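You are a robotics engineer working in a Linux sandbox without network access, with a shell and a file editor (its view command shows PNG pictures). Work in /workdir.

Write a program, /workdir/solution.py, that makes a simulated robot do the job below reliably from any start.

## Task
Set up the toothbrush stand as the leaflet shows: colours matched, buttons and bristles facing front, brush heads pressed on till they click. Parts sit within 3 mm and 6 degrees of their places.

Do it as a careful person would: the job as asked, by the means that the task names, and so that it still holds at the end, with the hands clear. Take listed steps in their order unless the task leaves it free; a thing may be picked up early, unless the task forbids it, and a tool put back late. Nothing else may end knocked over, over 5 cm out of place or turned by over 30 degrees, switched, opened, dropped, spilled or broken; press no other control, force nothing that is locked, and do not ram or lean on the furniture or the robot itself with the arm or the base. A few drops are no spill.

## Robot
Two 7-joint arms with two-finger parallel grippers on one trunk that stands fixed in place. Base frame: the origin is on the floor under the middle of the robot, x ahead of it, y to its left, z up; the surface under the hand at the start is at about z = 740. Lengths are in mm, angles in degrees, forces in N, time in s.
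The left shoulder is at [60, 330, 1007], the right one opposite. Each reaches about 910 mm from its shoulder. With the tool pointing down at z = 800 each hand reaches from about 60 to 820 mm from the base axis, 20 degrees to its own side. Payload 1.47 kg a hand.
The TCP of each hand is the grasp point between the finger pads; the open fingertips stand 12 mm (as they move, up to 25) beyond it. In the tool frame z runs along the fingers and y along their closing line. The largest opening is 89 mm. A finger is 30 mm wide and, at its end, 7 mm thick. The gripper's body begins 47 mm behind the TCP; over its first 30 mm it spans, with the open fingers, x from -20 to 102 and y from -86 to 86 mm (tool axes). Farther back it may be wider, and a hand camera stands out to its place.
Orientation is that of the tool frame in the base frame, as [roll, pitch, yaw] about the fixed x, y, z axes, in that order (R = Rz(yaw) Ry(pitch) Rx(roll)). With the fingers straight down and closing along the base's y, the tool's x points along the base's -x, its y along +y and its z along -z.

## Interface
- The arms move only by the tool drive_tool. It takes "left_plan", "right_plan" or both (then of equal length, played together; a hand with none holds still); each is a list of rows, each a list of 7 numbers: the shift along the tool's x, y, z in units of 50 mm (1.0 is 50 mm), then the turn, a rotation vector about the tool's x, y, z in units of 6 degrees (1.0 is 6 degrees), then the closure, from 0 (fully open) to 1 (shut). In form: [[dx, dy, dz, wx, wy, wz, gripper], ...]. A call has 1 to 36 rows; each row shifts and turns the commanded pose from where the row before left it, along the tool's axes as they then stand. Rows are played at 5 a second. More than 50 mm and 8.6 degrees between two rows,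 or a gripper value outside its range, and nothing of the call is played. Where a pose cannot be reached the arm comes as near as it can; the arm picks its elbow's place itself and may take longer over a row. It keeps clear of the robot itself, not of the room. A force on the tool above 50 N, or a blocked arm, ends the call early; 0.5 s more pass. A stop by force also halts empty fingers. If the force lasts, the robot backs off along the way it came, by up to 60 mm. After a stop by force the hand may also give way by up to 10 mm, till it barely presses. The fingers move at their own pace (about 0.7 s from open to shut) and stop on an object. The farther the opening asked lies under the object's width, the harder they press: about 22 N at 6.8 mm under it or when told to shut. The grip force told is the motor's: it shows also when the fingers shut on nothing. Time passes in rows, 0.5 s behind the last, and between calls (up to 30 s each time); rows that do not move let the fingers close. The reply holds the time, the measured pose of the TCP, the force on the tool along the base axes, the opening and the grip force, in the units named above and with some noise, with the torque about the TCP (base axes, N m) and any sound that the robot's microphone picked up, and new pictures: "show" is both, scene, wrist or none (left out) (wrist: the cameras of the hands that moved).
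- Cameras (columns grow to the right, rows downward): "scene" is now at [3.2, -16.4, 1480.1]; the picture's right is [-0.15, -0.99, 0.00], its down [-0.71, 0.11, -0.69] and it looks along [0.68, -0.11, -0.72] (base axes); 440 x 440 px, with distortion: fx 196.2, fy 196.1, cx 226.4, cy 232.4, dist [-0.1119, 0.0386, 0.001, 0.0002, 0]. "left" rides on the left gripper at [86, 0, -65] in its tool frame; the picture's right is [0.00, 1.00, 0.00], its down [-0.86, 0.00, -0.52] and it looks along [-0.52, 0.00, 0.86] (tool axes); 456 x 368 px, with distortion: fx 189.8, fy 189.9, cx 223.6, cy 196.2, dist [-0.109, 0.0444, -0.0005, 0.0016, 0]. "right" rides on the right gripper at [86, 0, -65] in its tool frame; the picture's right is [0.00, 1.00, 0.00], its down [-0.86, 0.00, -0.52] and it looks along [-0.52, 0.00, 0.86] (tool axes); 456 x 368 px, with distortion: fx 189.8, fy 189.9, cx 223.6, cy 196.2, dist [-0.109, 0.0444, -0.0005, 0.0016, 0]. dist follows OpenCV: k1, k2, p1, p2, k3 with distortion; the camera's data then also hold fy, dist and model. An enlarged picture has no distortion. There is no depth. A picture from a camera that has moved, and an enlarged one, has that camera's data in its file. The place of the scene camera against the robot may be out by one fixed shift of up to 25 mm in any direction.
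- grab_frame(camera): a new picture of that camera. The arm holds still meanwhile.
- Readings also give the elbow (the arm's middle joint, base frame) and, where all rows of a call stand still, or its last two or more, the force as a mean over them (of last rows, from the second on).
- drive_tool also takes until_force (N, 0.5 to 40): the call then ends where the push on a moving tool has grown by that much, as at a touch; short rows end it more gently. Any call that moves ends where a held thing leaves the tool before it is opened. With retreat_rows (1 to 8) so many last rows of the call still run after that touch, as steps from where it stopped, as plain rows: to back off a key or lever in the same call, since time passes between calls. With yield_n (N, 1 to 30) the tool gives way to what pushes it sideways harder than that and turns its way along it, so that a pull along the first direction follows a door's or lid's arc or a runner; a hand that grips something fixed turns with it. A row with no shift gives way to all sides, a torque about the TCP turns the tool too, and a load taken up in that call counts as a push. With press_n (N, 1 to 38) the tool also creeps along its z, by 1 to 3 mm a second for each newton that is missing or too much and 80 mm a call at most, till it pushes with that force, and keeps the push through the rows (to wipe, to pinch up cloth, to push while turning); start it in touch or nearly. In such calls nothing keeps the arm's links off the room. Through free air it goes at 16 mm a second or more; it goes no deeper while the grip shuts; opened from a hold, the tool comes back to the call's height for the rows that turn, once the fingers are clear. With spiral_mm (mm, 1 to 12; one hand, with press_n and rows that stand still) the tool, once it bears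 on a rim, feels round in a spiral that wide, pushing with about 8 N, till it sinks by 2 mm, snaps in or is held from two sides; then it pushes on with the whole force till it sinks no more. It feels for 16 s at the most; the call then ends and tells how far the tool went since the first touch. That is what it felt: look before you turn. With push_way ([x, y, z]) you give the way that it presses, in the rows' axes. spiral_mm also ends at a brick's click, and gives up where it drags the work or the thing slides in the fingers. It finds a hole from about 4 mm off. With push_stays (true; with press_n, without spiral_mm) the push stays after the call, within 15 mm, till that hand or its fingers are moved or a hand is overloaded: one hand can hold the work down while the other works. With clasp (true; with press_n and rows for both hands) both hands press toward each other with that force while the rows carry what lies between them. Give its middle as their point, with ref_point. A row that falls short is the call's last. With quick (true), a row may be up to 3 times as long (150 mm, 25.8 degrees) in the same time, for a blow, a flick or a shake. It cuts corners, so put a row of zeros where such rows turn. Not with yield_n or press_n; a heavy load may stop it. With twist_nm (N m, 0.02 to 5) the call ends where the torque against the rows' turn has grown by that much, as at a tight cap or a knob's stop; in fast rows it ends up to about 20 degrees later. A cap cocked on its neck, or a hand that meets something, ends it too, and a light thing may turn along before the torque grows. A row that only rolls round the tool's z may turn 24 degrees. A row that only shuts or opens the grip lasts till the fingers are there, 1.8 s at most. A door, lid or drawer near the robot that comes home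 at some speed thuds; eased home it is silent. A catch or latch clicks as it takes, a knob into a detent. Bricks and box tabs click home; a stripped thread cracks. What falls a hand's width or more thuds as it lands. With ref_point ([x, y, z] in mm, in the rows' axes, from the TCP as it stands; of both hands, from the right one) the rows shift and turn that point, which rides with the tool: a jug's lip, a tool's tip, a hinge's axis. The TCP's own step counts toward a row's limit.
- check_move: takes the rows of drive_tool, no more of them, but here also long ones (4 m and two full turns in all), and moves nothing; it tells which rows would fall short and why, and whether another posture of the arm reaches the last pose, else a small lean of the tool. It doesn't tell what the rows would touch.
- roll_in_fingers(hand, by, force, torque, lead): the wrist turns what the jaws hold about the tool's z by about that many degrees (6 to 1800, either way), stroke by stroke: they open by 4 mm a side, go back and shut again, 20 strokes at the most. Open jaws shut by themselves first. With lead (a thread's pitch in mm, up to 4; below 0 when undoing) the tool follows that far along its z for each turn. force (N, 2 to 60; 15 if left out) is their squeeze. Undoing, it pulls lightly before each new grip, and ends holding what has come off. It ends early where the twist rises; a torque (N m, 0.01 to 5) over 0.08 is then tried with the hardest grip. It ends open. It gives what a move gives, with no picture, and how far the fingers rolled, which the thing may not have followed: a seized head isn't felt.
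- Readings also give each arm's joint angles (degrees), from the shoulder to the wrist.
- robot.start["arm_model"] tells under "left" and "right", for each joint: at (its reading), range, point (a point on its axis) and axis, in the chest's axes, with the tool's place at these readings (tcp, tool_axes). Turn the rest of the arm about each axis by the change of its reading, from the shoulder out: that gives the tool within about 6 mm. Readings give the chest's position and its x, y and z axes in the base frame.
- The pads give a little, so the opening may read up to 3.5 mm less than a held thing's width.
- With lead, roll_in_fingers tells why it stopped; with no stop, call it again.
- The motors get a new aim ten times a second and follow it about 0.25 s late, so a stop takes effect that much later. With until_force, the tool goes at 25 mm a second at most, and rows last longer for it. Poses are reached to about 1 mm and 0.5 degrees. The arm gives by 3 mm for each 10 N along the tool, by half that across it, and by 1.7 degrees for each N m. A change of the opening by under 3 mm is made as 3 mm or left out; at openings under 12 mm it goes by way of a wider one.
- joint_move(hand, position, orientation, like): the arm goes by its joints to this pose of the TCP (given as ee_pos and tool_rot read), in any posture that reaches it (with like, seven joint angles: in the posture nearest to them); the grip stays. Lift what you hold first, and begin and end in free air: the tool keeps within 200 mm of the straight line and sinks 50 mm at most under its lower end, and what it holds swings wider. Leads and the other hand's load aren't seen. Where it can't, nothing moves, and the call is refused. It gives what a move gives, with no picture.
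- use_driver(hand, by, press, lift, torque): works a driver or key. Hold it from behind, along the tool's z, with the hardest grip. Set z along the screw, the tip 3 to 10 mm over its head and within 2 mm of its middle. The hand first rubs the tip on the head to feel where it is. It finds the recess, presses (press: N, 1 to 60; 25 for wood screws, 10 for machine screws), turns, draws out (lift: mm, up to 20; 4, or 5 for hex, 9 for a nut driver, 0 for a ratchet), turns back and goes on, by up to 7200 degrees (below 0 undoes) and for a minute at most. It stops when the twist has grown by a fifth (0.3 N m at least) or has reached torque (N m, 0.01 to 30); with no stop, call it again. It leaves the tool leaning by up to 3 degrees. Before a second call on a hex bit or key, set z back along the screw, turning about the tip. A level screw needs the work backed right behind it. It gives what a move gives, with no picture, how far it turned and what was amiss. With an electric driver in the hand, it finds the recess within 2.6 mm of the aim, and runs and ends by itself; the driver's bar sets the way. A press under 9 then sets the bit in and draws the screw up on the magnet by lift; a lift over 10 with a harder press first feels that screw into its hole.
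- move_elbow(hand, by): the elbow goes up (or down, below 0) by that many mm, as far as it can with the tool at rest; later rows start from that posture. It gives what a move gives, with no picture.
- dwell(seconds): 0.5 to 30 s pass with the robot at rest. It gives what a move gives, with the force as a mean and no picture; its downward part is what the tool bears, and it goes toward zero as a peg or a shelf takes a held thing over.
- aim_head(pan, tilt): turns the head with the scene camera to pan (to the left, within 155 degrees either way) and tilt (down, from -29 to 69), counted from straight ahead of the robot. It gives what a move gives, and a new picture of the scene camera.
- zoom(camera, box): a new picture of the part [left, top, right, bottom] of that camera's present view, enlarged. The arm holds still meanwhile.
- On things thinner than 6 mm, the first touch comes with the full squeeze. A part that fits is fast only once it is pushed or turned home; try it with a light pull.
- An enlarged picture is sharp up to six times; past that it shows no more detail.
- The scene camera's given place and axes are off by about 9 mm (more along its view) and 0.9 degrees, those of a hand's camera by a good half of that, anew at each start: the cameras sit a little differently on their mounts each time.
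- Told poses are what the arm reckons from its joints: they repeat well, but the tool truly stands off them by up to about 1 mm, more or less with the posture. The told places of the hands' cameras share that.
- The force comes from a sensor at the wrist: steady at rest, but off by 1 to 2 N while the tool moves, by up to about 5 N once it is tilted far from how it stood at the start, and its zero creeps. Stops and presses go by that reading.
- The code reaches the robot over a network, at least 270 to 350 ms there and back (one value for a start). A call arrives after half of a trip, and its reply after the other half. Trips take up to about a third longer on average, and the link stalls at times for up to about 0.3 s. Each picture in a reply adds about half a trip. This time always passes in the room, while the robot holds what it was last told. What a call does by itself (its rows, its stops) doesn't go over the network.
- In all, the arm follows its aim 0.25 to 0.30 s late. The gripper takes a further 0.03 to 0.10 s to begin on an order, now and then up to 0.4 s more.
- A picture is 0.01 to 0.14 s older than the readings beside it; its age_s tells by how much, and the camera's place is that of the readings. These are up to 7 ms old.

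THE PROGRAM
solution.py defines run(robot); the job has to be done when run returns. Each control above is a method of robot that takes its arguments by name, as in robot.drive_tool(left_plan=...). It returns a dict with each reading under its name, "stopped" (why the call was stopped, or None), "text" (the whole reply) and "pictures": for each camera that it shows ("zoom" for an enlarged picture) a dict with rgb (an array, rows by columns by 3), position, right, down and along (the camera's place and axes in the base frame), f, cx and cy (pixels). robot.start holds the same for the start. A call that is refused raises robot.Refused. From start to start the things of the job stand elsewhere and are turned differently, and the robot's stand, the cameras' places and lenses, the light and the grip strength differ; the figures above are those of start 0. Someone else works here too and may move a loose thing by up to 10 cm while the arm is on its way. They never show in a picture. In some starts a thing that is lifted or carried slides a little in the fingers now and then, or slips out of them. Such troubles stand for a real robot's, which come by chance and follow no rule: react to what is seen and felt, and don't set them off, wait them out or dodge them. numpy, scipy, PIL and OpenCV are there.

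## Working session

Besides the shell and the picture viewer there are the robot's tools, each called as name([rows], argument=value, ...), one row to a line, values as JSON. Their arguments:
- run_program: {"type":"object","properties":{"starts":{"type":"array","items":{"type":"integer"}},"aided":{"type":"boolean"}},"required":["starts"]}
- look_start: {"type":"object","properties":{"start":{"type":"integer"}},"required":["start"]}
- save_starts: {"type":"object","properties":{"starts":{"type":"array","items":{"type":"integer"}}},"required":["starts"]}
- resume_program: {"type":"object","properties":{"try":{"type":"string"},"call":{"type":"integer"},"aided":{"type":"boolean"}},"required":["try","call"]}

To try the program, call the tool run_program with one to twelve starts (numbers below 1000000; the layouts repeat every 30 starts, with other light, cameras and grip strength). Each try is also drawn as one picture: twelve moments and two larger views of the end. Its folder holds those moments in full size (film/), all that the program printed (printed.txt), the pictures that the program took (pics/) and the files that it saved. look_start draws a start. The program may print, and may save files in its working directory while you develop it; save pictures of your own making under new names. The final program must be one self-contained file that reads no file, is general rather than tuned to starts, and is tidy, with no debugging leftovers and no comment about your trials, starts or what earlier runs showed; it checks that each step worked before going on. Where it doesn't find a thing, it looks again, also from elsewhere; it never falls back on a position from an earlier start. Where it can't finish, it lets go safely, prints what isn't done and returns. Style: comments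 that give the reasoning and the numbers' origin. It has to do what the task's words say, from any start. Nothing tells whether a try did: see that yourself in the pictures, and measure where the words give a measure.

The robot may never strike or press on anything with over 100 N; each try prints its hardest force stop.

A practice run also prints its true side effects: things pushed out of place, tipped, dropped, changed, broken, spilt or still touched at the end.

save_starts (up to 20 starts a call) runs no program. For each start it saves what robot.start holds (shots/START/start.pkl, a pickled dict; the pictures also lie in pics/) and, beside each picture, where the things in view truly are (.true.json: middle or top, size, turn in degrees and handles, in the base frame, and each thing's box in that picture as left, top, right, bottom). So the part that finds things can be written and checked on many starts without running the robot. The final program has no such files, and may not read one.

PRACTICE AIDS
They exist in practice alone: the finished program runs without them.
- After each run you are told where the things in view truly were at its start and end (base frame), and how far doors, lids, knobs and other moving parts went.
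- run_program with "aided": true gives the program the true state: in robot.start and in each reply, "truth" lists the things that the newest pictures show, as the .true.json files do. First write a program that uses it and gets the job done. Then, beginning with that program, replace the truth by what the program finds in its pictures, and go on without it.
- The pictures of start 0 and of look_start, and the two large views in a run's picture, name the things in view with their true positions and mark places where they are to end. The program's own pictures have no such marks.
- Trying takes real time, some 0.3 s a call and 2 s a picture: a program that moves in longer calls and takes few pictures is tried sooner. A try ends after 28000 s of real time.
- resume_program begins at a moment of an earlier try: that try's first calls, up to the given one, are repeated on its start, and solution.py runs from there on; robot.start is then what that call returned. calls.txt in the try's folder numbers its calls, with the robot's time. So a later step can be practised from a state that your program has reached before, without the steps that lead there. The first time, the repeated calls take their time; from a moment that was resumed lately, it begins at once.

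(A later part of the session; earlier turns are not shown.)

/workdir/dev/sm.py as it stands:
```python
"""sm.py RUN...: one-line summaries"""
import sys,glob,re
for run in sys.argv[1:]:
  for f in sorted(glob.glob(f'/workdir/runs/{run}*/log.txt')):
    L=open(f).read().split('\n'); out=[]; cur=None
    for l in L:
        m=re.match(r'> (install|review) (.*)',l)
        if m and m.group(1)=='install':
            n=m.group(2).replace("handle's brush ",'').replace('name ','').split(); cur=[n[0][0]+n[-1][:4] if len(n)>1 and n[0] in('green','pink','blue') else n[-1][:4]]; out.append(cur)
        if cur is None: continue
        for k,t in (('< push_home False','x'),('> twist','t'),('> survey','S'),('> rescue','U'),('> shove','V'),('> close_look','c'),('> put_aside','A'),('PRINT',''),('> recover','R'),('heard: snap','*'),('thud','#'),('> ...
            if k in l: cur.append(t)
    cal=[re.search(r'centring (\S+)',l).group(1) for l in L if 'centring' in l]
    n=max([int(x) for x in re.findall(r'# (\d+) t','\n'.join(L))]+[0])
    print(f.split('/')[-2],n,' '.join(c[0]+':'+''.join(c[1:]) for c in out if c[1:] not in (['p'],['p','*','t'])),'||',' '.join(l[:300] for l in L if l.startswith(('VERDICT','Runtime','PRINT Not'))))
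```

```bash
cd /workdir; cat src/f_scene.py src/g_find.py
```

```text
# ---------------------------------------------------------------- the scene: moving in it

RIMS = 757.0             # the trays' rims, sockets and pedestals reach no higher
CRUISE = 945.0           # from this height the fingers clear a handle, wherever it has been put


class Scene:
    """What is known to stand where, and moves that keep clear of it."""

    def __init__(self, robot):
        self.robot = robot
        self.arms = [Arm(robot, "right"), Arm(robot, "left")]
        self.parts = all_parts()
        self.top = stand_top()
        self.stand = self.leaflet = None
        self.stand_sure = True        # nothing suggests that it has moved
        self.stand_cloud = np.vstack([STAND_BODY.skin(8.0), self.top[-1].skin(5.0)])
        self.leaflet_cloud = LEAFLET.skin(10.0)

    def placed(self, but=()):
        return [part for part in self.parts if part.sure and part not in but]

    def others(self, *but):
        """What can hide a part from a camera."""
        things = [(part.pieces, part.pose) for part in self.placed(but)]
        return things + [([STAND_BODY], self.stand)] + [([LEAFLET], self.leaflet)] * (LEAFLET not in but)

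    def cloud(self, *but):
        return np.vstack([carry(self.stand, self.stand_cloud), carry(self.leaflet, self.leaflet_cloud)]
                         + [carry(part.pose, part.cloud) for part in self.placed(but)])

    @staticmethod
    def room(pieces, pose, cloud):
        """The gap between pieces and a cloud of points, up to 30 mm; below 0 they overlap."""
        local = carry(inverse(pose), cloud)
        corners = np.vstack([piece.points for piece in pieces])
        gap = 30.0
        local = local[((local > corners.min(0) - gap) & (local < corners.max(0) + gap)).all(1)]
        for piece in pieces:
            near = local[norm(local - piece.middle) < piece.radius + gap]
            if len(near):
                gap = min(gap, (near @ piece.faces[:, :3].T + piece.faces[:, 3]).max(1).min())
        return gap

    @staticmethod
    def lowest(pieces, pose):
        return min(carry(pose, piece.points)[:, 2].min() for piece in pieces)

    def route(self, arm, goal, low=False):
        """Up, across and down to the goal. A low route crosses as low as is clear and rises
        only before the stand, so that a part that slips falls little."""
        start = arm.aim
        cloud = self.cloud(arm.load)
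        hand = hand_pieces(round(arm.opening))

        def clear(pose):
            solids = [(hand, pose)]
            if arm.load:
                solids += [(arm.load.pieces, shift(z=-sag) @ pose @ arm.held) for sag in (arm.sag, 0)]
            return arm.stretch(pose) > FOLDED + 30 and all(
                self.lowest(*solid) > RIMS + 3 and self.room(*solid, cloud) > 9 for solid in solids)

        def crossing(z, ahead, lane):
            first, last = (placed_at(pose, (*pose[:2, 3], max(z, pose[2, 3]))) for pose in (start, goal))
            x, y, _ = goal[:3, 3] - ahead * self.stand[:3, 0]
            between = [placed_at(first, (along, lane, z)) for along in (first[0, 3], x) if lane]
            between += [placed_at(last, (x, y, height)) for height in (z, last[2, 3]) if low]
            return [first, *between, last]

        if low or norm(start[:2, 3] - goal[:2, 3]) < 25:
            bottom = min(start[2, 3], goal[2, 3])
        else:
            bottom = max(start[2, 3], goal[2, 3]) if arm.load else CRUISE
        # Lanes to the front: where the part is now, and between the stand and the tray.
        middle, side = self.stand[1, 3], np.sign(start[1, 3] - self.stand[1, 3])
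        lanes = (None, start[1, 3], middle + 150 * side, middle + 190 * side)
        ways = list(itertools.product((0, 45, 80, 125), lanes)) if low else [(0, None)]
        for z in np.arange(bottom, 1200, 12.0):
            for way in ways:
                corners = crossing(z, *way)
                poses = (pose for a, b in zip(corners[::-1], corners[-2::-1]) for pose in [a] + arm.path(a, b, 15.0))
                if all(map(clear, poses)):
                    return corners + [goal]
        raise Setback("no clear way")

    def busy_arm(self):
        return max(self.arms, key=lambda arm: norm(arm.tool[:3, 3] - arm.park[:3, 3]))

    def make_way(self, arm):
        for other in self.arms:
            if other is not arm and norm(other.tool[:3, 3] - other.park[:3, 3]) > 20:
                self.follow(other, self.route(other, other.park))

    def travel(self, arm, goal):
        self.make_way(arm)
        for attempt in range(3):
            # Once the upper arm has rolled by 75 degrees, the shoulder soon meets a limit.
            if attempt == 2 or (abs(arm.joints[2]) > 75 and not arm.load):
                self.straighten(arm)
            route = self.route(arm, goal, low=bool(arm.load) and attempt == 0)
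            if arm.can_follow(*route):
                break
        else:
            raise Setback("out of reach")
        # Where the hand has little room on its way down, it feels its way.
        hand, cloud = hand_pieces(round(arm.opening)), self.cloud(arm.load)
        descent = arm.path(route[-2], goal, 15.0)
        loose = list(itertools.takewhile(lambda pose: self.room(hand, pose, cloud) > 6, descent))
        self.follow(arm, route[:-1] + loose[-1:], step=22 if arm.load else 40)
        if len(loose) < len(descent):
            self.follow(arm, [goal], step=5, until_force=6)

    def straighten(self, arm):
        self.follow(arm, self.route(arm, arm.park))
        arm.straighten()

    def follow(self, arm, route, **options):
        stopped = arm.move(*route, **options)
        if stopped:
            self.stand_sure &= DROPPED in stopped                    # anything else may have been a knock
            raise Setback(stopped)

    def view_of(self, arm, point, distance, yaw, slant=0, part=None):
        """A tool pose whose camera looks at a point from a distance, with about that heading
        and tilt, and so that little hides the part, if one is given. The point lies 18
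        degrees off the tool's axis, well clear of the fingers."""
        cloud, hand = self.cloud(), hand_pieces(round(arm.opening))
        options = []
        for swing, tilt, extra in itertools.product(range(-180, 180, 15), range(-45, 46, 15), (0, 60, 120)):
            pose = shift(*point) @ facing(yaw + swing, tilt) @ turn(y=-18) @ shift(z=-distance - extra)
            pose = pose @ turn(y=18) @ shift(*-np.array(CAMERA_PLACE))
            options.append((arm.strain(pose) + abs(swing) / 30 + abs(tilt - slant) / 30 + extra / 60, pose))
        best, choice = np.inf, None
        for cost, pose in sorted(options, key=lambda option: option[0]):
            if cost < best and self.lowest(hand, pose) > RIMS + 25 and all(
                    self.room(hand, shift(z=up) @ pose, cloud) > 15 for up in (0, 40, 80, 120)):
                if part:
                    surface = carry(part.pose, part.cloud)
                    cost += 4 * screened(carry(pose, CAMERA_PLACE), surface, self.others(part)).mean()
                if cost < best:
                    best, choice = cost, pose
        if choice is None:
            raise Setback("no place to look from")
        return choice

    def observe(self, arm, points, distance, yaw, slant=0, margin=10.0, part=None):
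        points = np.array(points, float)
        self.travel(arm, self.view_of(arm, (points.min(0) + points.max(0)) / 2, distance, yaw, slant, part))
        return arm.look(points, margin)

    def find_stand(self, arm):
        """Looks over the table from on high until the stand's top is made out. Returns its pose."""
        keys = [("bright", spot) for spot in PLAIN_SPOTS]
        rests = [shift(z=STAND_TOP) @ turn(z=yaw) for yaw in range(-45, 46, 3)]
        middle = [(400, -230, STAND_TOP), (400, 260, STAND_TOP), (720, 0, STAND_TOP)]
        for x, y, field in ((420, 60, middle), (420, -60, None), (380, 250, None)):
            self.follow(arm, [shift(x, y * arm.sign, 1100) @ facing(10 * arm.sign)])
            views = [arm.look(field)]
            for pose in search(self.top, keys, rests, level_grid((300, 780), (-450, 300), 3), views, slack=3)[:1]:
                pose, found = fit(self.top, pose, views, (10, 10, 10, 1, 1, 4), 5)
                if found > 0.55:
                    return shift(*pose[:2, 3], STAND_TOP) @ turn(z=yaw_of(pose))
        raise Setback("the stand is not in sight")

    def find_leaflet(self, arm):
        """Measures where the leaflet stands, so that the hands can work close to it."""
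        x, y, _ = carry(self.stand, (220, 0, 0))
        views = [self.observe(arm, [(x, y - 330, TABLE), (x, y + 330, TABLE)], 420, 0, slant=15, margin=60)]
        rests = [shift(z=TABLE) @ turn(z=yaw_of(self.stand) + yaw) for yaw in range(-20, 21, 2)]
        places, others = level_grid((x - 80, x + 80), (y - 130, y + 130), 4), self.others(LEAFLET)
        for pose in search([LEAFLET], [("any", (0, 0, 0))], rests, places, views, others, slack=4)[:1]:
            pose, found = fit([LEAFLET], pose, views, (10, 10, 0.01, 0.01, 0.01, 3), 8, others)
            if found > 0.75:
                self.leaflet = pose

    def look_at_stand(self, arm):
        """The stand is light enough to slide. Follows it, with all that is on it."""
        for lost in (False, True):
            if lost:
                self.follow(arm, [placed_at(arm.aim, (*arm.aim[:2, 3], 1100))])
                self.move_stand(self.find_stand(arm))
            view = self.observe(arm, carry(self.stand, STAND_BODY.points), 240, 10 * arm.sign, slant=30)
            others = [(part.pieces, part.pose) for part in self.placed() if not isinstance(part, Pan)]
            stand, found = fit(self.top, self.stand, [view], (12, 12, 0.01, 0.01, 0.01, 3), 12, others)
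            if found > 0.5:
                self.move_stand(stand)
                return view
        raise Setback("the stand is not clear in the picture")

    def move_stand(self, stand):
        for part in self.parts:
            if part.done:
                part.pose = stand @ inverse(self.stand) @ part.pose
        self.stand, self.stand_sure = stand, True

    def calibrate(self, arm, first):
        """Fits the camera's mount and the stand's place together. Opposite headings tell a
        shifted camera from a shifted stand, two distances tell a tilted camera from a
        shifted one, and a sideways move tells a rolled camera from a turned stand."""
        corners = carry(self.stand, self.top[0].points)
        middle = corners.mean(0)
        views = []
        for distance, yaw, aside in ((290, 180, 0), (190, 180, 0), (280, 15, 150), (280, 15, -40), (170, 15, 0)):
            point = middle + [0, aside * arm.sign, 0]
            self.travel(arm, self.view_of(arm, point, distance, yaw * arm.sign))
            views.append(arm.look(corners, 8))
            white = np.median(sample(views[-1].rgb, views[-1].pixels(carry(self.stand, PLAIN_SPOTS))), axis=0)
            arm.white = arm.white * (white / white.mean()) ** (1 / len(views))       # a running mean
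        stand = self.stand

        def place(values, view):
            return view.camera @ inverse(nudge(values[6:])) @ inverse(view.camera) @ stand @ nudge(values[:6])

        spreads = (10, 10, 0.01, 0.01, 0.01, 3) + (6, 6, 6, 0.6, 0.6, 0.6)
        values, found = adjust(self.top, views, place, spreads, 12, pitch=3, worth=200)
        if found < 0.7:
            raise Setback("the stand is not clear in the pictures")
        arm.mount = arm.mount @ nudge(values[6:])
        if first:
            self.stand = stand @ nudge(values[:6])
        else:
            arm.bias = stand @ inverse(nudge(values[:6])) @ inverse(stand)
            arm.tool, arm.aim = arm.bias @ arm.tool, arm.bias @ arm.aim
        arm.centre()
        arm.closure = 0.0


# ---------------------------------------------------------------- the scene: finding the parts

SOCKETS = [box(None, (-2000, 2000), (-2000, 2000), (700, RIMS))], np.eye(4)
KINDS = "standing", "fallen", "propped"          # of resting poses, the likeliest first


def apart(a, b, point=(0, 0, 0)):
    """How far a point moves between two poses, and by how much they differ in turn."""
    return norm(carry(a, point) - carry(b, point)), norm(rotation_of(inverse(a) @ b))


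class Finder(Scene):
    def screens(self, part, pose):
        """What can hide the part in that pose."""
        standing = part.socketed and lean_of(pose) < UPRIGHT and TABLE + 1.5 < pose[2, 3] < RIMS - 5
        return self.others(part) + [SOCKETS] * int(standing)

    def way(self, part):
        return self.stand[:3, :3] @ part.way

    def short_of_seat(self, part, pose):
        """How far the part has yet to go in, or inf if it is not in line with its seat."""
        off = self.seat(part)[:3, 3] - pose[:3, 3]
        along = off @ self.way(part)
        return along if norm(np.cross(off, self.way(part))) < 3.5 and along > -8 and lean_of(pose) < 8 else np.inf

    def has_entered(self, part, pose):
        return self.short_of_seat(part, pose) < part.travel - 2

    def is_seated(self, part):
        return part.latched or (part.sure and self.short_of_seat(part, part.pose) < part.proud)

    def heading_error(self, part, pose):
        return wrap(yaw_of(pose) - yaw_of(self.stand), part.alike) if part.period else 0.0

    def at_home(self, part):
        return self.is_seated(part) and abs(self.heading_error(part, part.pose)) < part.askew

    def measure(self, part, pose, views, reach=4.0, rise=2.0, tipped=False):
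        """Fits a part near a pose, with the freedom that its support leaves it."""
        spin = 0.01 if not part.period else 4.0 if part.done else 10.0
        pieces, about, seat = part.pieces, pose, self.seat(part)
        if lean_of(pose) > UPRIGHT:
            spreads, about = (4, 4, rise, 6, 6, spin), placed_at(pose, carry(pose, part.middle))
        elif lean_of(pose) > 5 or not self.has_entered(part, pose):  # on a level surface, or caught askew
            spreads = (4, 4, rise, *[6 if tipped or lean_of(pose) > 1 else 0.05] * 2, spin)
        elif isinstance(part, Pan):                                  # in its slot only the tab shows
            pose = about = shift(*-self.short_of_seat(part, pose) * self.way(part)) @ seat
            pieces, spreads = pieces[-1:], (4, 0.5, 0.3, 0.05, 0.05, 0.3)
        else:                                                        # a seat keeps it upright
            z = pose[2, 3] if pose[2, 3] > seat[2, 3] + part.proud else seat[2, 3]
            pose = about = shift(*seat[:2, 3], z) @ turn(z=yaw_of(pose))
            spreads = (part.play, part.play, 3, 0.2, 0.2, spin)
        return fit(pieces, pose, views, spreads, reach, self.screens(part, pose), about)

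    def confirm(self, part, views, reach=4.0):
        pose, found = self.measure(part, part.pose, views, reach)
        # In its seat a part is expected, and it borders on things of its own colour.
        seen = found > (0.42 if self.has_entered(part, pose) else part.seen)
        if seen:
            part.pose, part.found = pose, found
        part.sure = seen or part.latched
        return part.sure

    def seek(self, part, views, centre, radius, kind):
        """Searches the views around a point for the part in one kind of resting pose. The freer
        the kind, the more easily it fits by chance, so the more it must gain on an earlier find."""
        slack, gain = {"standing": (2.0, 0.0), "fallen": (2.0, 0.05), "propped": (4.0, 0.12)}[kind]
        count = int(2 * slack) if radius > 100 else 10
        part.faced = False
        places = level_grid(*[(middle - radius, middle + radius) for middle in centre[:2]], slack)
        local = carry(inverse(self.stand), places)
        on_stand = (np.abs(local[:, 0] - 34) < 64) & (np.abs(local[:, 1]) < 115)
        levels = [((TABLE + TRAY) / 2, places[~on_stand]), (STAND_TOP, places[on_stand])]
        if isinstance(part, Ring):
            levels.append((PEDESTAL, places[~on_stand]))
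        starts = []
        for z, spots in levels:
            rests = [shift(z=z) @ rest for rest in getattr(part, kind)()]
            if len(spots) and rests:
                ranked = search(part.pieces, part.keys, rests, spots, views, self.screens(part, rests[0]), slack)
                starts += [pose for pose in ranked[:40] if self.is_free(part, pose, 2 * slack)][:count]

        def settled(pose):
            return self.measure(part, pose, views, reach=12, rise=4, tipped=True)[0]

        if kind == "propped":
            starts = [settled(pose) for pose in starts + [part.pose] if pose is not None]
        elif kind == "standing" and part.upset:                      # in its seat, or caught at the mouth
            seat = self.seat(part)
            starts += [seat, settled(shift(*-part.travel / 2 * self.way(part)) @ seat @ turn(y=6))]
        best = part.found + gain if part.sure else part.seen if kind == "standing" else part.seen_fallen
        for start in starts:
            pose, found = self.measure(part, start, views)
            if found > best and self.is_free(part, pose, 3):
                best = part.found = found
                part.pose, part.sure = pose, True

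    def is_free(self, part, pose, slack):
        """Whether neither the stand nor another part is known to take up that room. At its
        seat a part cannot be too deep: that is how a bare handle's top passes for a ring."""
        off = pose[:3, 3] - self.seat(part)[:3, 3]
        if norm(off) < part.travel + 5 and lean_of(pose) < 45:
            return off @ self.way(part) < slack - 0.5
        if isinstance(part, Ring) and norm(off[:2]) < 25:            # so does the mark around the handle
            return False
        solids = [(other.pieces, other.pose) for other in self.placed([part])]
        if not (part.socketed and lean_of(pose) < 45):               # else it may stand in another's hole
            solids.append(([STAND_BODY], self.stand))
        return all(self.room(*solid, carry(pose, part.cloud)) > -slack for solid in solids)

    def seat(self, part, stand=None):
        """The part's place: on its host where that stands now, or else on the stand."""
        stand = self.stand if stand is None else stand
        if part.host is None or not part.host.done:
            return stand @ part.home
        return part.host.pose @ inverse(part.host.home) @ part.home

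    def survey(self, x, y, again=0):
        """Looks at the table around a point of the stand's frame from three sides, other
        ones each time it is asked again, and brings the loose parts' places up to date."""
        centre = carry(self.stand, (x, y, 0))
        arm = self.arms[int(centre[1] > 0)]
        corners = [centre + (i * 140, j * 140, z - STAND_TOP) for i in (-1, 1) for j in (-1, 1) for z in (TABLE, 790)]
        views = [self.observe(arm, corners, 330, (yaw + 45 * again) * arm.sign, margin=0)
                 for yaw in (20, 110, 200)]
        self.take_stock(views, centre)

    def take_stock(self, views, centre):
        loose = [part for part in self.parts if not part.done]
        for part in loose:
            if part.sure and np.abs(part.pose[:2, 3] - centre[:2]).max() < 150 and not self.confirm(part, views):
                part.upset = True
        # Tall parts first: once known, they explain what they hide of the others.
        missing = sorted((part for part in loose if not part.sure), key=lambda part: -part.height)
        for kind in KINDS:
            for part in missing:
                if not part.sure and (part.upset or kind == "standing"):
                    self.seek(part, views, centre, 200, kind)
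                    self.face(part, views)

    def face(self, part, views):
        if part.sure and lean_of(part.pose) < UPRIGHT:
            part.faced = part.face(views, self.screens(part, part.pose)) or part.faced

    def ground(self, part, view):
        """One view leaves the distance vague, so the part is put on the level it stands on
        and fitted there. The colour around its foot tells the tray from the table."""
        bottom = self.lowest(part.pieces, part.pose)
        foot = carry(part.pose, part.cloud)
        foot = foot[foot[:, 2] < bottom + 4]
        outward = foot - foot.mean(0)
        around = foot + 6 * outward / (norm(outward)[:, None] + 1e-6)
        pixels = view.pixels(around)
        pixels = pixels[view.shows(pixels) & ~view.hidden(around, self.others())]
        on_table = len(pixels) and sample(view.likeness("tray"), pixels).mean() < 0.3
        levels = [TABLE] if on_table else [TRAY] + [PEDESTAL] * isinstance(part, Ring)
        level = min(levels + [STAND_TOP], key=lambda z: abs(z - bottom))
        if abs(level - bottom) < 6 and not self.has_entered(part, part.pose):
            pose, found = self.measure(part, shift(z=level - bottom) @ part.pose, [view], reach=3.0, rise=0.1)
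            if found > part.found - 0.15:
                part.pose = pose

    def close_look(self, part):
        """Looks at one part obliquely to settle what a survey left open: from either end, and
        from the side, which tells its height from its length."""
        points = carry(part.pose, part.points)
        arm = self.arms[int(points[0, 1] > 0)]
        views = [self.observe(arm, points, 150 + part.height / 2, heading_of(part.pose) + yaw, 15, 20, part)
                 for yaw in (0, 90, 180)]
        if part.upset or not self.confirm(part, views):
            part.sure = False
            for kind in KINDS:
                if not part.sure or part.found < 0.95:
                    self.seek(part, views, points.mean(0), 30, kind)
            if part.sure:
                part.end_up(views, self.screens(part, part.pose))
        self.face(part, views)
        if not (part.sure and self.confirm(part, views)):
            raise Setback("it is no longer where it was")
        part.upset, part.faced = False, lean_of(part.pose) < UPRIGHT

    def check(self, part):
        """Looks at a part on the stand again, and from a second side if it seems out of place."""
        before, views = part.pose, []
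        points = carry(before, part.pieces[-1].points if isinstance(part, Pan) else part.points)
        arm = self.busy_arm()
        for yaw in (0, 40 * arm.sign):
            heading = yaw_of(self.stand) + part.shown + yaw
            part.pose = before
            views.append(self.observe(arm, points, 150 + part.height / 2, heading, slant=15, part=part))
            if self.confirm(part, views) and isinstance(part, Handle):
                self.face(part, views)
                self.confirm(part, views)
            if self.at_home(part):
                break

    def all_in_place(self, arm, centre):
        """Whether the loose parts around a point still stand where they were last seen."""
        near = [part for part in self.placed() if not part.done and norm(part.pose[:2, 3] - centre[:2]) < 170]
        view = arm.look(np.vstack([carry(part.pose, part.points) for part in near]), 8)
        for part in near:
            outline = Outline(part.pieces, part.pose, view, self.screens(part, part.pose))
            if len(outline.points) > 0.6 * outline.whole and self.measure(part, part.pose, [view], 3.0)[1] < 0.4:
                return False
        return True

    def survey_near(self, point, again=0):
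        self.survey(*np.clip(carry(inverse(self.stand), point)[:2], (-90, -480), (20, 480)), again)

    def find(self, part):
        """Surveys first where the part was last, then ever farther from there."""
        areas = [(-10, 290), (-10, -290), (-70, 0), (-100, 480), (-100, -480), (170, 420), (170, -420)]
        last = carry(self.stand, (-10, 290 * part.side, 0)) if part.pose is None else part.pose[:3, 3]
        areas.sort(key=lambda area: norm(carry(self.stand, (*area, 0))[:2] - last[:2]))
        for again in range(2):
            for area in [None] + areas:
                try:
                    self.survey(*area, again) if area else self.survey_near(last, again)
                except Setback:
                    continue
                if part.sure:
                    return
                part.upset = True
        raise Lost("it is nowhere to be seen")
```

run_program(starts=[45,48,54,46,47,49,50,51,52,53], aided=true)

```text
start 45: the program ran to its end; ended at 937 s after 511 calls; force stops 0; side effects: none; picture: runs/031_start45/film.png
truly, at the start (base frame, mm): toothbrush handle middle [715.0, 255.0, 821.0], turned -115.0 degrees; name ring middle [515.0, 175.0, 754.0], turned -90.0 degrees; bristle hood middle [664.0, 215.0, 756.0], turned -90.0 degrees; toothbrush handle middle [715.0, 175.0, 821.0], turned -75.0 degrees; name ring middle [515.0, 335.0, 754.0], turned -90.0 degrees; bristle hood middle [577.0, 175.0, 756.0], turned -90.0 degrees; toothbrush handle middle [715.0, 335.0, 821.0], turned -60.0 degrees; name ring middle [515.0, 255.0, 754.0], turned -90.0 degrees; bristle hood middle [577.0, 335.0, 756.0], turned -90.0 degrees; drip pan middle [510.0, -320.0, 751.0], turned -94.0 degrees; mint paste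 tube middle [627.0, -240.0, 806.0], turned -15.0 degrees; sand timer middle [599.0, -323.0, 787.0], turned -93.0 degrees; rinsing beaker middle [606.0, -381.0, 782.0], turned 172.0 degrees; click-on brush head middle [643.0, 335.0, 780.0], turned -90.0 degrees; click-on brush head middle [643.0, 255.0, 780.0], turned -90.0 degrees; click-on brush head middle [643.0, 175.0, 780.0], turned -90.0 degrees
truly, at the end (base frame, mm): toothbrush handle middle [626.0, 37.0, 840.0], turned -91.0 degrees; name ring middle [626.0, 37.0, 896.0], turned -104.0 degrees; bristle hood middle [622.0, 36.0, 961.0], turned -91.0 degrees; toothbrush handle middle [626.0, -35.0, 840.0], turned -90.0 degrees; name ring middle [626.0, -35.0, 895.0], turned -121.0 degrees; bristle hood middle [622.0, -35.0, 961.0], turned -90.0 degrees; toothbrush handle middle [626.0, -107.0, 840.0], turned -89.0 degrees; name ring middle [626.0, -106.0, 896.0], turned -120.0 degrees; bristle hood middle [622.0, -107.0, 961.0], turned -89.0 degrees; drip pan middle [616.0, -34.0, 753.0], turned -90.0 degrees; mint paste tube middle [691.0, 51.0, 826.0], turned -89.0 degrees; sand timer middle [690.0, -9.0, 806.0], turned -108.0 degrees; rinsing beaker middle [691.0, -89.0, 819.0], turned -159.0 degrees; click-on brush head middle [624.0, 37.0, 934.0], turned -90.0 degrees; click-on brush head middle [624.0, -35.0, 934.0], turned -91.0 degrees; click-on brush head middle [624.0, -107.0, 934.0], turned -91.0 degrees
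The toothbrush stand is set up.

start 48: the program ran to its end; ended at 1010 s after 538 calls; force stops 0; side effects: none; picture: runs/031_start48/film.png
truly, at the start (base frame, mm): toothbrush handle middle [515.0, 205.0, 821.0], turned -115.0 degrees; name ring middle [315.0, 125.0, 754.0], turned -90.0 degrees; bristle hood middle [395.0, 233.0, 756.0], turned -77.0 degrees; toothbrush handle middle [515.0, 125.0, 821.0], turned -75.0 degrees; name ring middle [315.0, 285.0, 754.0], turned -90.0 degrees; bristle hood middle [377.0, 125.0, 756.0], turned -90.0 degrees; toothbrush handle middle [515.0, 285.0, 821.0], turned -60.0 degrees; name ring middle [315.0, 205.0, 754.0], turned -90.0 degrees; bristle hood middle [377.0, 285.0, 756.0], turned -90.0 degrees; drip pan middle [320.0, -366.0, 751.0], turned -91.0 degrees; mint paste tube middle [472.0, -288.0, 806.0], turned -91.0 degrees; sand timer middle [412.0, -312.0, 787.0], turned -172.0 degrees; rinsing beaker middle [470.0, -438.0, 782.0], turned -91.0 degrees; click-on brush head middle [443.0, 285.0, 780.0], turned -90.0 degrees; click-on brush head middle [443.0, 205.0, 780.0], turned -90.0 degrees; click-on brush head middle [443.0, 125.0, 780.0], turned -90.0 degrees
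truly, at the end (base frame, mm): toothbrush handle middle [426.0, -13.0, 840.0], turned -89.0 degrees; name ring middle [425.0, -12.0, 896.0], turned -89.0 degrees; bristle hood middle [422.0, -12.0, 961.0], turned -89.0 degrees; toothbrush handle middle [426.0, -85.0, 840.0], turned -90.0 degrees; name ring middle [427.0, -86.0, 896.0], turned -137.0 degrees; bristle hood middle [423.0, -85.0, 961.0], turned -89.0 degrees; toothbrush handle middle [426.0, -156.0, 840.0], turned -90.0 degrees; name ring middle [426.0, -156.0, 896.0], turned -119.0 degrees; bristle hood middle [422.0, -156.0, 961.0], turned -89.0 degrees; drip pan middle [416.0, -85.0, 753.0], turned -90.0 degrees; mint paste tube middle [490.0, 2.0, 826.0], turned -91.0 degrees; sand timer middle [491.0, -58.0, 806.0], turned -142.0 degrees; rinsing beaker middle [490.0, -139.0, 819.0], turned -61.0 degrees; click-on brush head middle [424.0, -13.0, 934.0], turned -90.0 degrees; click-on brush head middle [424.0, -156.0, 934.0], turned -91.0 degrees; click-on brush head middle [424.0, -85.0, 934.0], turned -91.0 degrees
The toothbrush stand is set up.

start 54: the program ran to its end; ended at 1109 s after 608 calls; force stops 0; side effects: none; picture: runs/031_start54/film.png
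truly, at the start (base frame, mm): toothbrush handle middle [565.0, 305.0, 821.0], turned -115.0 degrees; name ring middle [365.0, 225.0, 754.0], turned -90.0 degrees; bristle hood middle [429.0, 346.0, 756.0], turned -86.0 degrees; toothbrush handle middle [565.0, 225.0, 821.0], turned -75.0 degrees; name ring middle [365.0, 385.0, 754.0], turned -90.0 degrees; bristle hood middle [419.0, 227.0, 756.0], turned -177.0 degrees; toothbrush handle middle [565.0, 385.0, 821.0], turned -60.0 degrees; name ring middle [365.0, 305.0, 754.0], turned -90.0 degrees; bristle hood middle [427.0, 385.0, 756.0], turned -90.0 degrees; drip pan middle [376.0, -271.0, 751.0], turned -91.0 degrees; mint paste tube middle [498.0, -195.0, 806.0], turned 22.0 degrees; sand timer middle [476.0, -278.0, 787.0], turned 58.0 degrees; rinsing beaker middle [526.0, -343.0, 782.0], turned -91.0 degrees; click-on brush head middle [493.0, 385.0, 780.0], turned -90.0 degrees; click-on brush head middle [493.0, 305.0, 780.0], turned -90.0 degrees; click-on brush head middle [493.0, 225.0, 780.0], turned -90.0 degrees
truly, at the end (base frame, mm): toothbrush handle middle [476.0, 88.0, 840.0], turned -90.0 degrees; name ring middle [476.0, 88.0, 896.0], turned -104.0 degrees; bristle hood middle [472.0, 87.0, 961.0], turned -89.0 degrees; toothbrush handle middle [476.0, 15.0, 840.0], turned -89.0 degrees; name ring middle [476.0, 15.0, 896.0], turned -136.0 degrees; bristle hood middle [473.0, 15.0, 961.0], turned 91.0 degrees; toothbrush handle middle [477.0, -57.0, 840.0], turned -90.0 degrees; name ring middle [477.0, -57.0, 896.0], turned -135.0 degrees; bristle hood middle [473.0, -57.0, 961.0], turned -90.0 degrees; drip pan middle [466.0, 15.0, 753.0], turned -90.0 degrees; mint paste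 tube middle [540.0, 101.0, 826.0], turned -90.0 degrees; sand timer middle [541.0, 41.0, 806.0], turned 88.0 degrees; rinsing beaker middle [541.0, -38.0, 819.0], turned -63.0 degrees; click-on brush head middle [474.0, 87.0, 934.0], turned -90.0 degrees; click-on brush head middle [475.0, -57.0, 934.0], turned -90.0 degrees; click-on brush head middle [474.0, 15.0, 934.0], turned -90.0 degrees
The toothbrush stand is set up.

start 46: the program ran to its end; ended at 920 s after 498 calls; force stops 0; side effects: none; picture: runs/031_start46/film.png
truly, at the start (base frame, mm): toothbrush handle middle [626.0, 264.0, 821.0], turned -114.0 degrees; name ring middle [427.0, 180.0, 754.0], turned -89.0 degrees; bristle hood middle [575.0, 224.0, 756.0], turned -93.0 degrees; toothbrush handle middle [627.0, 184.0, 821.0], turned -74.0 degrees; name ring middle [424.0, 340.0, 754.0], turned -89.0 degrees; bristle hood middle [516.0, 180.0, 756.0], turned -141.0 degrees; toothbrush handle middle [624.0, 344.0, 821.0], turned -59.0 degrees; name ring middle [426.0, 260.0, 754.0], turned -89.0 degrees; bristle hood middle [486.0, 341.0, 756.0], turned -89.0 degrees; drip pan middle [420.0, -330.0, 751.0], turned -88.0 degrees; mint paste tube middle [568.0, -244.0, 806.0], turned -88.0 degrees; sand timer middle [521.0, -272.0, 787.0], turned -128.0 degrees; rinsing beaker middle [518.0, -387.0, 782.0], turned -54.0 degrees; click-on brush head middle [552.0, 342.0, 780.0], turned -89.0 degrees; click-on brush head middle [554.0, 262.0, 780.0], turned -89.0 degrees; click-on brush head middle [555.0, 182.0, 780.0], turned -89.0 degrees
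truly, at the end (base frame, mm): toothbrush handle middle [526.0, 37.0, 840.0], turned -90.0 degrees; name ring middle [525.0, 37.0, 896.0], turned -104.0 degrees; bristle hood middle [522.0, 38.0, 961.0], turned -89.0 degrees; toothbrush handle middle [526.0, -35.0, 840.0], turned -90.0 degrees; name ring middle [526.0, -35.0, 896.0], turned -135.0 degrees; bristle hood middle [522.0, -35.0, 961.0], turned -89.0 degrees; toothbrush handle middle [526.0, -107.0, 840.0], turned -90.0 degrees; name ring middle [526.0, -107.0, 895.0], turned -120.0 degrees; bristle hood middle [523.0, -107.0, 961.0], turned -89.0 degrees; drip pan middle [515.0, -35.0, 753.0], turned -90.0 degrees; mint paste tube middle [590.0, 51.0, 826.0], turned -90.0 degrees; sand timer middle [591.0, -9.0, 806.0], turned -98.0 degrees; rinsing beaker middle [590.0, -89.0, 819.0], turned -24.0 degrees; click-on brush head middle [524.0, 37.0, 934.0], turned -91.0 degrees; click-on brush head middle [524.0, -35.0, 934.0], turned -90.0 degrees; click-on brush head middle [524.0, -107.0, 934.0], turned -90.0 degrees
The toothbrush stand is set up.

start 47: the program ran to its end; ended at 957 s after 528 calls; force stops 0; side effects: none; picture: runs/031_start47/film.png
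truly, at the start (base frame, mm): toothbrush handle middle [565.0, 355.0, 821.0], turned -115.0 degrees; name ring middle [365.0, 275.0, 754.0], turned -90.0 degrees; bristle hood middle [453.0, 332.0, 756.0], turned 70.0 degrees; toothbrush handle middle [565.0, 275.0, 821.0], turned -75.0 degrees; name ring middle [365.0, 435.0, 754.0], turned -90.0 degrees; bristle hood middle [490.0, 247.0, 756.0], turned 92.0 degrees; toothbrush handle middle [565.0, 435.0, 821.0], turned -60.0 degrees; name ring middle [365.0, 355.0, 754.0], turned -90.0 degrees; bristle hood middle [427.0, 435.0, 756.0], turned -90.0 degrees; drip pan middle [384.0, -225.0, 751.0], turned -90.0 degrees; mint paste tube middle [559.0, -184.0, 806.0], turned -117.0 degrees; sand timer middle [455.0, -295.0, 787.0], turned 61.0 degrees; rinsing beaker middle [535.0, -295.0, 782.0], turned -90.0 degrees; click-on brush head middle [493.0, 435.0, 780.0], turned -90.0 degrees; click-on brush head middle [493.0, 355.0, 780.0], turned -90.0 degrees; click-on brush head middle [493.0, 275.0, 780.0], turned -90.0 degrees
truly, at the end (base frame, mm): toothbrush handle middle [476.0, 137.0, 840.0], turned -89.0 degrees; name ring middle [476.0, 137.0, 895.0], turned -105.0 degrees; bristle hood middle [472.0, 137.0, 961.0], turned 91.0 degrees; toothbrush handle middle [476.0, 65.0, 840.0], turned -90.0 degrees; name ring middle [476.0, 65.0, 895.0], turned -135.0 degrees; bristle hood middle [472.0, 65.0, 961.0], turned 90.0 degrees; toothbrush handle middle [476.0, -7.0, 840.0], turned -89.0 degrees; name ring middle [476.0, -7.0, 896.0], turned -135.0 degrees; bristle hood middle [473.0, -6.0, 961.0], turned -89.0 degrees; drip pan middle [466.0, 65.0, 753.0], turned -90.0 degrees; mint paste tube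 middle [540.0, 152.0, 826.0], turned -90.0 degrees; sand timer middle [540.0, 91.0, 806.0], turned 91.0 degrees; rinsing beaker middle [540.0, 11.0, 819.0], turned -60.0 degrees; click-on brush head middle [474.0, 137.0, 934.0], turned -90.0 degrees; click-on brush head middle [474.0, 65.0, 934.0], turned -90.0 degrees; click-on brush head middle [474.0, -7.0, 934.0], turned -90.0 degrees
The toothbrush stand is set up.

start 49: the program ran to its end; ended at 956 s after 530 calls; force stops 0; side effects: none; picture: runs/031_start49/film.png
truly, at the start (base frame, mm): toothbrush handle middle [566.0, 253.0, 821.0], turned -115.0 degrees; name ring middle [366.0, 173.0, 754.0], turned -90.0 degrees; bristle hood middle [414.0, 280.0, 756.0], turned -148.0 degrees; toothbrush handle middle [566.0, 173.0, 821.0], turned -75.0 degrees; name ring middle [366.0, 333.0, 754.0], turned -90.0 degrees; bristle hood middle [428.0, 173.0, 756.0], turned -90.0 degrees; toothbrush handle middle [566.0, 333.0, 821.0], turned -60.0 degrees; name ring middle [366.0, 253.0, 754.0], turned -90.0 degrees; bristle hood middle [428.0, 333.0, 756.0], turned -90.0 degrees; drip pan middle [376.0, -315.0, 751.0], turned -90.0 degrees; mint paste tube middle [528.0, -236.0, 806.0], turned -90.0 degrees; sand timer middle [462.0, -314.0, 787.0], turned 104.0 degrees; rinsing beaker middle [527.0, -386.0, 782.0], turned -90.0 degrees; click-on brush head middle [494.0, 333.0, 780.0], turned -90.0 degrees; click-on brush head middle [494.0, 253.0, 780.0], turned -90.0 degrees; click-on brush head middle [494.0, 173.0, 780.0], turned -90.0 degrees
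truly, at the end (base frame, mm): toothbrush handle middle [476.0, 37.0, 840.0], turned -91.0 degrees; name ring middle [476.0, 37.0, 895.0], turned -102.0 degrees; bristle hood middle [472.0, 38.0, 961.0], turned -91.0 degrees; toothbrush handle middle [476.0, -35.0, 840.0], turned -90.0 degrees; name ring middle [476.0, -35.0, 895.0], turned -136.0 degrees; bristle hood middle [472.0, -34.0, 961.0], turned -90.0 degrees; toothbrush handle middle [476.0, -107.0, 840.0], turned -89.0 degrees; name ring middle [476.0, -107.0, 895.0], turned -118.0 degrees; bristle hood middle [472.0, -107.0, 960.0], turned -88.0 degrees; drip pan middle [466.0, -34.0, 753.0], turned -90.0 degrees; mint paste tube middle [540.0, 51.0, 826.0], turned -90.0 degrees; sand timer middle [541.0, -9.0, 806.0], turned 133.0 degrees; rinsing beaker middle [540.0, -89.0, 819.0], turned -61.0 degrees; click-on brush head middle [474.0, 37.0, 934.0], turned -91.0 degrees; click-on brush head middle [474.0, -107.0, 934.0], turned -90.0 degrees; click-on brush head middle [474.0, -34.0, 934.0], turned -90.0 degrees
The toothbrush stand is set up.

start 50: the program ran to its end; ended at 902 s after 505 calls; force stops 0; side effects: none; picture: runs/031_start50/film.png
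truly, at the start (base frame, mm): toothbrush handle middle [515.0, 305.0, 821.0], turned -115.0 degrees; name ring middle [315.0, 225.0, 754.0], turned -90.0 degrees; bristle hood middle [448.0, 339.0, 756.0], turned 131.0 degrees; toothbrush handle middle [515.0, 225.0, 821.0], turned -75.0 degrees; name ring middle [315.0, 385.0, 754.0], turned -90.0 degrees; bristle hood middle [377.0, 225.0, 756.0], turned -90.0 degrees; toothbrush handle middle [515.0, 385.0, 821.0], turned -60.0 degrees; name ring middle [315.0, 305.0, 754.0], turned -90.0 degrees; bristle hood middle [377.0, 385.0, 756.0], turned -90.0 degrees; drip pan middle [324.0, -262.0, 751.0], turned -93.0 degrees; mint paste tube middle [479.0, -189.0, 806.0], turned -93.0 degrees; sand timer middle [395.0, -253.0, 787.0], turned 151.0 degrees; rinsing beaker middle [471.0, -339.0, 782.0], turned -93.0 degrees; click-on brush head middle [443.0, 385.0, 780.0], turned -90.0 degrees; click-on brush head middle [443.0, 305.0, 780.0], turned -90.0 degrees; click-on brush head middle [443.0, 225.0, 780.0], turned -90.0 degrees
truly, at the end (base frame, mm): toothbrush handle middle [426.0, 87.0, 840.0], turned -90.0 degrees; name ring middle [426.0, 86.0, 895.0], turned -104.0 degrees; bristle hood middle [422.0, 86.0, 961.0], turned 92.0 degrees; toothbrush handle middle [426.0, 15.0, 840.0], turned -90.0 degrees; name ring middle [426.0, 15.0, 895.0], turned -150.0 degrees; bristle hood middle [422.0, 15.0, 961.0], turned -89.0 degrees; toothbrush handle middle [426.0, -57.0, 840.0], turned -90.0 degrees; name ring middle [426.0, -57.0, 896.0], turned -135.0 degrees; bristle hood middle [422.0, -57.0, 961.0], turned -90.0 degrees; drip pan middle [416.0, 15.0, 753.0], turned -90.0 degrees; mint paste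 tube middle [490.0, 102.0, 826.0], turned -90.0 degrees; sand timer middle [490.0, 42.0, 806.0], turned -179.0 degrees; rinsing beaker middle [490.0, -38.0, 819.0], turned -63.0 degrees; click-on brush head middle [424.0, 87.0, 934.0], turned -90.0 degrees; click-on brush head middle [424.0, -57.0, 934.0], turned -91.0 degrees; click-on brush head middle [424.0, 15.0, 934.0], turned -90.0 degrees
The toothbrush stand is set up.

start 51: the program ran to its end; ended at 1001 s after 547 calls; force stops 0; side effects: none; picture: runs/031_start51/film.png
truly, at the start (base frame, mm): toothbrush handle middle [565.0, 305.0, 821.0], turned -115.0 degrees; name ring middle [365.0, 225.0, 754.0], turned -90.0 degrees; bristle hood middle [460.0, 245.0, 756.0], turned -18.0 degrees; toothbrush handle middle [565.0, 225.0, 821.0], turned -75.0 degrees; name ring middle [365.0, 385.0, 754.0], turned -90.0 degrees; bristle hood middle [427.0, 225.0, 756.0], turned -90.0 degrees; toothbrush handle middle [565.0, 385.0, 821.0], turned -60.0 degrees; name ring middle [365.0, 305.0, 754.0], turned -90.0 degrees; bristle hood middle [427.0, 385.0, 756.0], turned -90.0 degrees; drip pan middle [373.0, -269.0, 751.0], turned -97.0 degrees; mint paste tube middle [471.0, -191.0, 806.0], turned -83.0 degrees; sand timer middle [454.0, -314.0, 787.0], turned 71.0 degrees; rinsing beaker middle [523.0, -289.0, 782.0], turned -18.0 degrees; click-on brush head middle [493.0, 385.0, 780.0], turned -90.0 degrees; click-on brush head middle [493.0, 305.0, 780.0], turned -90.0 degrees; click-on brush head middle [493.0, 225.0, 780.0], turned -90.0 degrees
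truly, at the end (base frame, mm): toothbrush handle middle [476.0, 88.0, 840.0], turned -91.0 degrees; name ring middle [476.0, 87.0, 896.0], turned -105.0 degrees; bristle hood middle [472.0, 88.0, 961.0], turned -90.0 degrees; toothbrush handle middle [476.0, 15.0, 840.0], turned -90.0 degrees; name ring middle [476.0, 15.0, 896.0], turned -135.0 degrees; bristle hood middle [473.0, 16.0, 961.0], turned -91.0 degrees; toothbrush handle middle [476.0, -57.0, 840.0], turned -91.0 degrees; name ring middle [476.0, -57.0, 896.0], turned -136.0 degrees; bristle hood middle [472.0, -57.0, 961.0], turned -90.0 degrees; drip pan middle [466.0, 15.0, 753.0], turned -90.0 degrees; mint paste tube middle [540.0, 102.0, 826.0], turned -90.0 degrees; sand timer middle [540.0, 42.0, 806.0], turned 101.0 degrees; rinsing beaker middle [540.0, -38.0, 819.0], turned 12.0 degrees; click-on brush head middle [474.0, 88.0, 934.0], turned -90.0 degrees; click-on brush head middle [474.0, 15.0, 934.0], turned -91.0 degrees; click-on brush head middle [474.0, -57.0, 934.0], turned -91.0 degrees
The toothbrush stand is set up.

start 52: the program ran to its end; ended at 962 s after 508 calls; force stops 0; side effects: none; picture: runs/031_start52/film.png
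truly, at the start (base frame, mm): toothbrush handle middle [565.0, 305.0, 821.0], turned -115.0 degrees; name ring middle [365.0, 225.0, 754.0], turned -90.0 degrees; bristle hood middle [438.0, 283.0, 756.0], turned 78.0 degrees; toothbrush handle middle [565.0, 225.0, 821.0], turned -75.0 degrees; name ring middle [365.0, 385.0, 754.0], turned -90.0 degrees; bristle hood middle [427.0, 225.0, 756.0], turned -90.0 degrees; toothbrush handle middle [565.0, 385.0, 821.0], turned -60.0 degrees; name ring middle [365.0, 305.0, 754.0], turned -90.0 degrees; bristle hood middle [427.0, 385.0, 756.0], turned -90.0 degrees; drip pan middle [378.0, -283.0, 751.0], turned -87.0 degrees; mint paste tube middle [483.0, -201.0, 806.0], turned -44.0 degrees; sand timer middle [529.0, -272.0, 787.0], turned -87.0 degrees; rinsing beaker middle [532.0, -346.0, 782.0], turned -87.0 degrees; click-on brush head middle [493.0, 385.0, 780.0], turned -90.0 degrees; click-on brush head middle [493.0, 305.0, 780.0], turned -90.0 degrees; click-on brush head middle [493.0, 225.0, 780.0], turned -90.0 degrees
truly, at the end (base frame, mm): toothbrush handle middle [476.0, 87.0, 840.0], turned -90.0 degrees; name ring middle [476.0, 87.0, 896.0], turned -105.0 degrees; bristle hood middle [472.0, 87.0, 961.0], turned 91.0 degrees; toothbrush handle middle [476.0, 15.0, 840.0], turned -90.0 degrees; name ring middle [476.0, 15.0, 896.0], turned -134.0 degrees; bristle hood middle [472.0, 14.0, 961.0], turned -87.0 degrees; toothbrush handle middle [476.0, -57.0, 840.0], turned -90.0 degrees; name ring middle [476.0, -57.0, 895.0], turned -135.0 degrees; bristle hood middle [472.0, -57.0, 961.0], turned -89.0 degrees; drip pan middle [466.0, 16.0, 753.0], turned -90.0 degrees; mint paste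 tube middle [540.0, 101.0, 826.0], turned -90.0 degrees; sand timer middle [540.0, 41.0, 806.0], turned -58.0 degrees; rinsing beaker middle [540.0, -39.0, 819.0], turned -57.0 degrees; click-on brush head middle [473.0, 87.0, 934.0], turned -90.0 degrees; click-on brush head middle [474.0, -57.0, 934.0], turned -91.0 degrees; click-on brush head middle [474.0, 15.0, 934.0], turned -90.0 degrees
The toothbrush stand is set up.

start 53: the program ran to its end; ended at 878 s after 500 calls; force stops 0; side effects: none; picture: runs/031_start53/film.png
truly, at the start (base frame, mm): toothbrush handle middle [566.0, 299.0, 821.0], turned -115.0 degrees; name ring middle [366.0, 219.0, 754.0], turned -90.0 degrees; bristle hood middle [428.0, 263.0, 756.0], turned 119.0 degrees; toothbrush handle middle [566.0, 219.0, 821.0], turned -75.0 degrees; name ring middle [366.0, 379.0, 754.0], turned -90.0 degrees; bristle hood middle [428.0, 219.0, 756.0], turned -90.0 degrees; toothbrush handle middle [566.0, 379.0, 821.0], turned -60.0 degrees; name ring middle [366.0, 299.0, 754.0], turned -90.0 degrees; bristle hood middle [428.0, 379.0, 756.0], turned -90.0 degrees; drip pan middle [384.0, -275.0, 751.0], turned -90.0 degrees; mint paste tube middle [480.0, -192.0, 806.0], turned 24.0 degrees; sand timer middle [505.0, -285.0, 787.0], turned -57.0 degrees; rinsing beaker middle [535.0, -345.0, 782.0], turned -90.0 degrees; click-on brush head middle [494.0, 379.0, 780.0], turned -90.0 degrees; click-on brush head middle [494.0, 299.0, 780.0], turned -90.0 degrees; click-on brush head middle [494.0, 219.0, 780.0], turned -90.0 degrees
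truly, at the end (base frame, mm): toothbrush handle middle [476.0, 88.0, 840.0], turned -90.0 degrees; name ring middle [476.0, 87.0, 896.0], turned -105.0 degrees; bristle hood middle [472.0, 87.0, 961.0], turned 89.0 degrees; toothbrush handle middle [476.0, 15.0, 840.0], turned -90.0 degrees; name ring middle [476.0, 16.0, 895.0], turned -135.0 degrees; bristle hood middle [472.0, 16.0, 961.0], turned -90.0 degrees; toothbrush handle middle [476.0, -57.0, 840.0], turned -90.0 degrees; name ring middle [475.0, -57.0, 896.0], turned -119.0 degrees; bristle hood middle [472.0, -57.0, 961.0], turned -90.0 degrees; drip pan middle [466.0, 15.0, 753.0], turned -90.0 degrees; mint paste tube middle [540.0, 101.0, 826.0], turned -90.0 degrees; sand timer middle [541.0, 41.0, 806.0], turned -27.0 degrees; rinsing beaker middle [540.0, -39.0, 819.0], turned -60.0 degrees; click-on brush head middle [474.0, 88.0, 934.0], turned -90.0 degrees; click-on brush head middle [474.0, -57.0, 934.0], turned -90.0 degrees; click-on brush head middle [474.0, 15.0, 934.0], turned -90.0 degrees
The toothbrush stand is set up.
```

```bash
cd /workdir/dev; python3 sm.py 031 2>&1 | cut -c1-220 | head -120
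```

```text
031_start45 510 tube:RUpp pring:px bhood:pR || VERDICT OK
031_start46 497 pring:px bring:px bhood:pR || VERDICT OK
031_start47 527 bhand:ppt ghood:RScp bhood:pR || VERDICT OK
031_start48 537 pan:pxx beak:RScp phood:pxx bhood:pR || VERDICT OK
031_start49 529 pan:pRScp tube:px gring:px bhood:pR || VERDICT OK
031_start50 504 pan:Rp bhood:pR || VERDICT OK
031_start51 546 pan:pRScp phood:RScp bhood:pR || VERDICT OK
031_start52 507 pan:pxx tube:px bhood:pR || VERDICT OK
031_start53 499 pan:pxx bhood:pR || VERDICT OK
031_start54 607 pan:pRScpxxxxxxxx beak:RScp ghood:pxx bhood:pR || VERDICT OK
```

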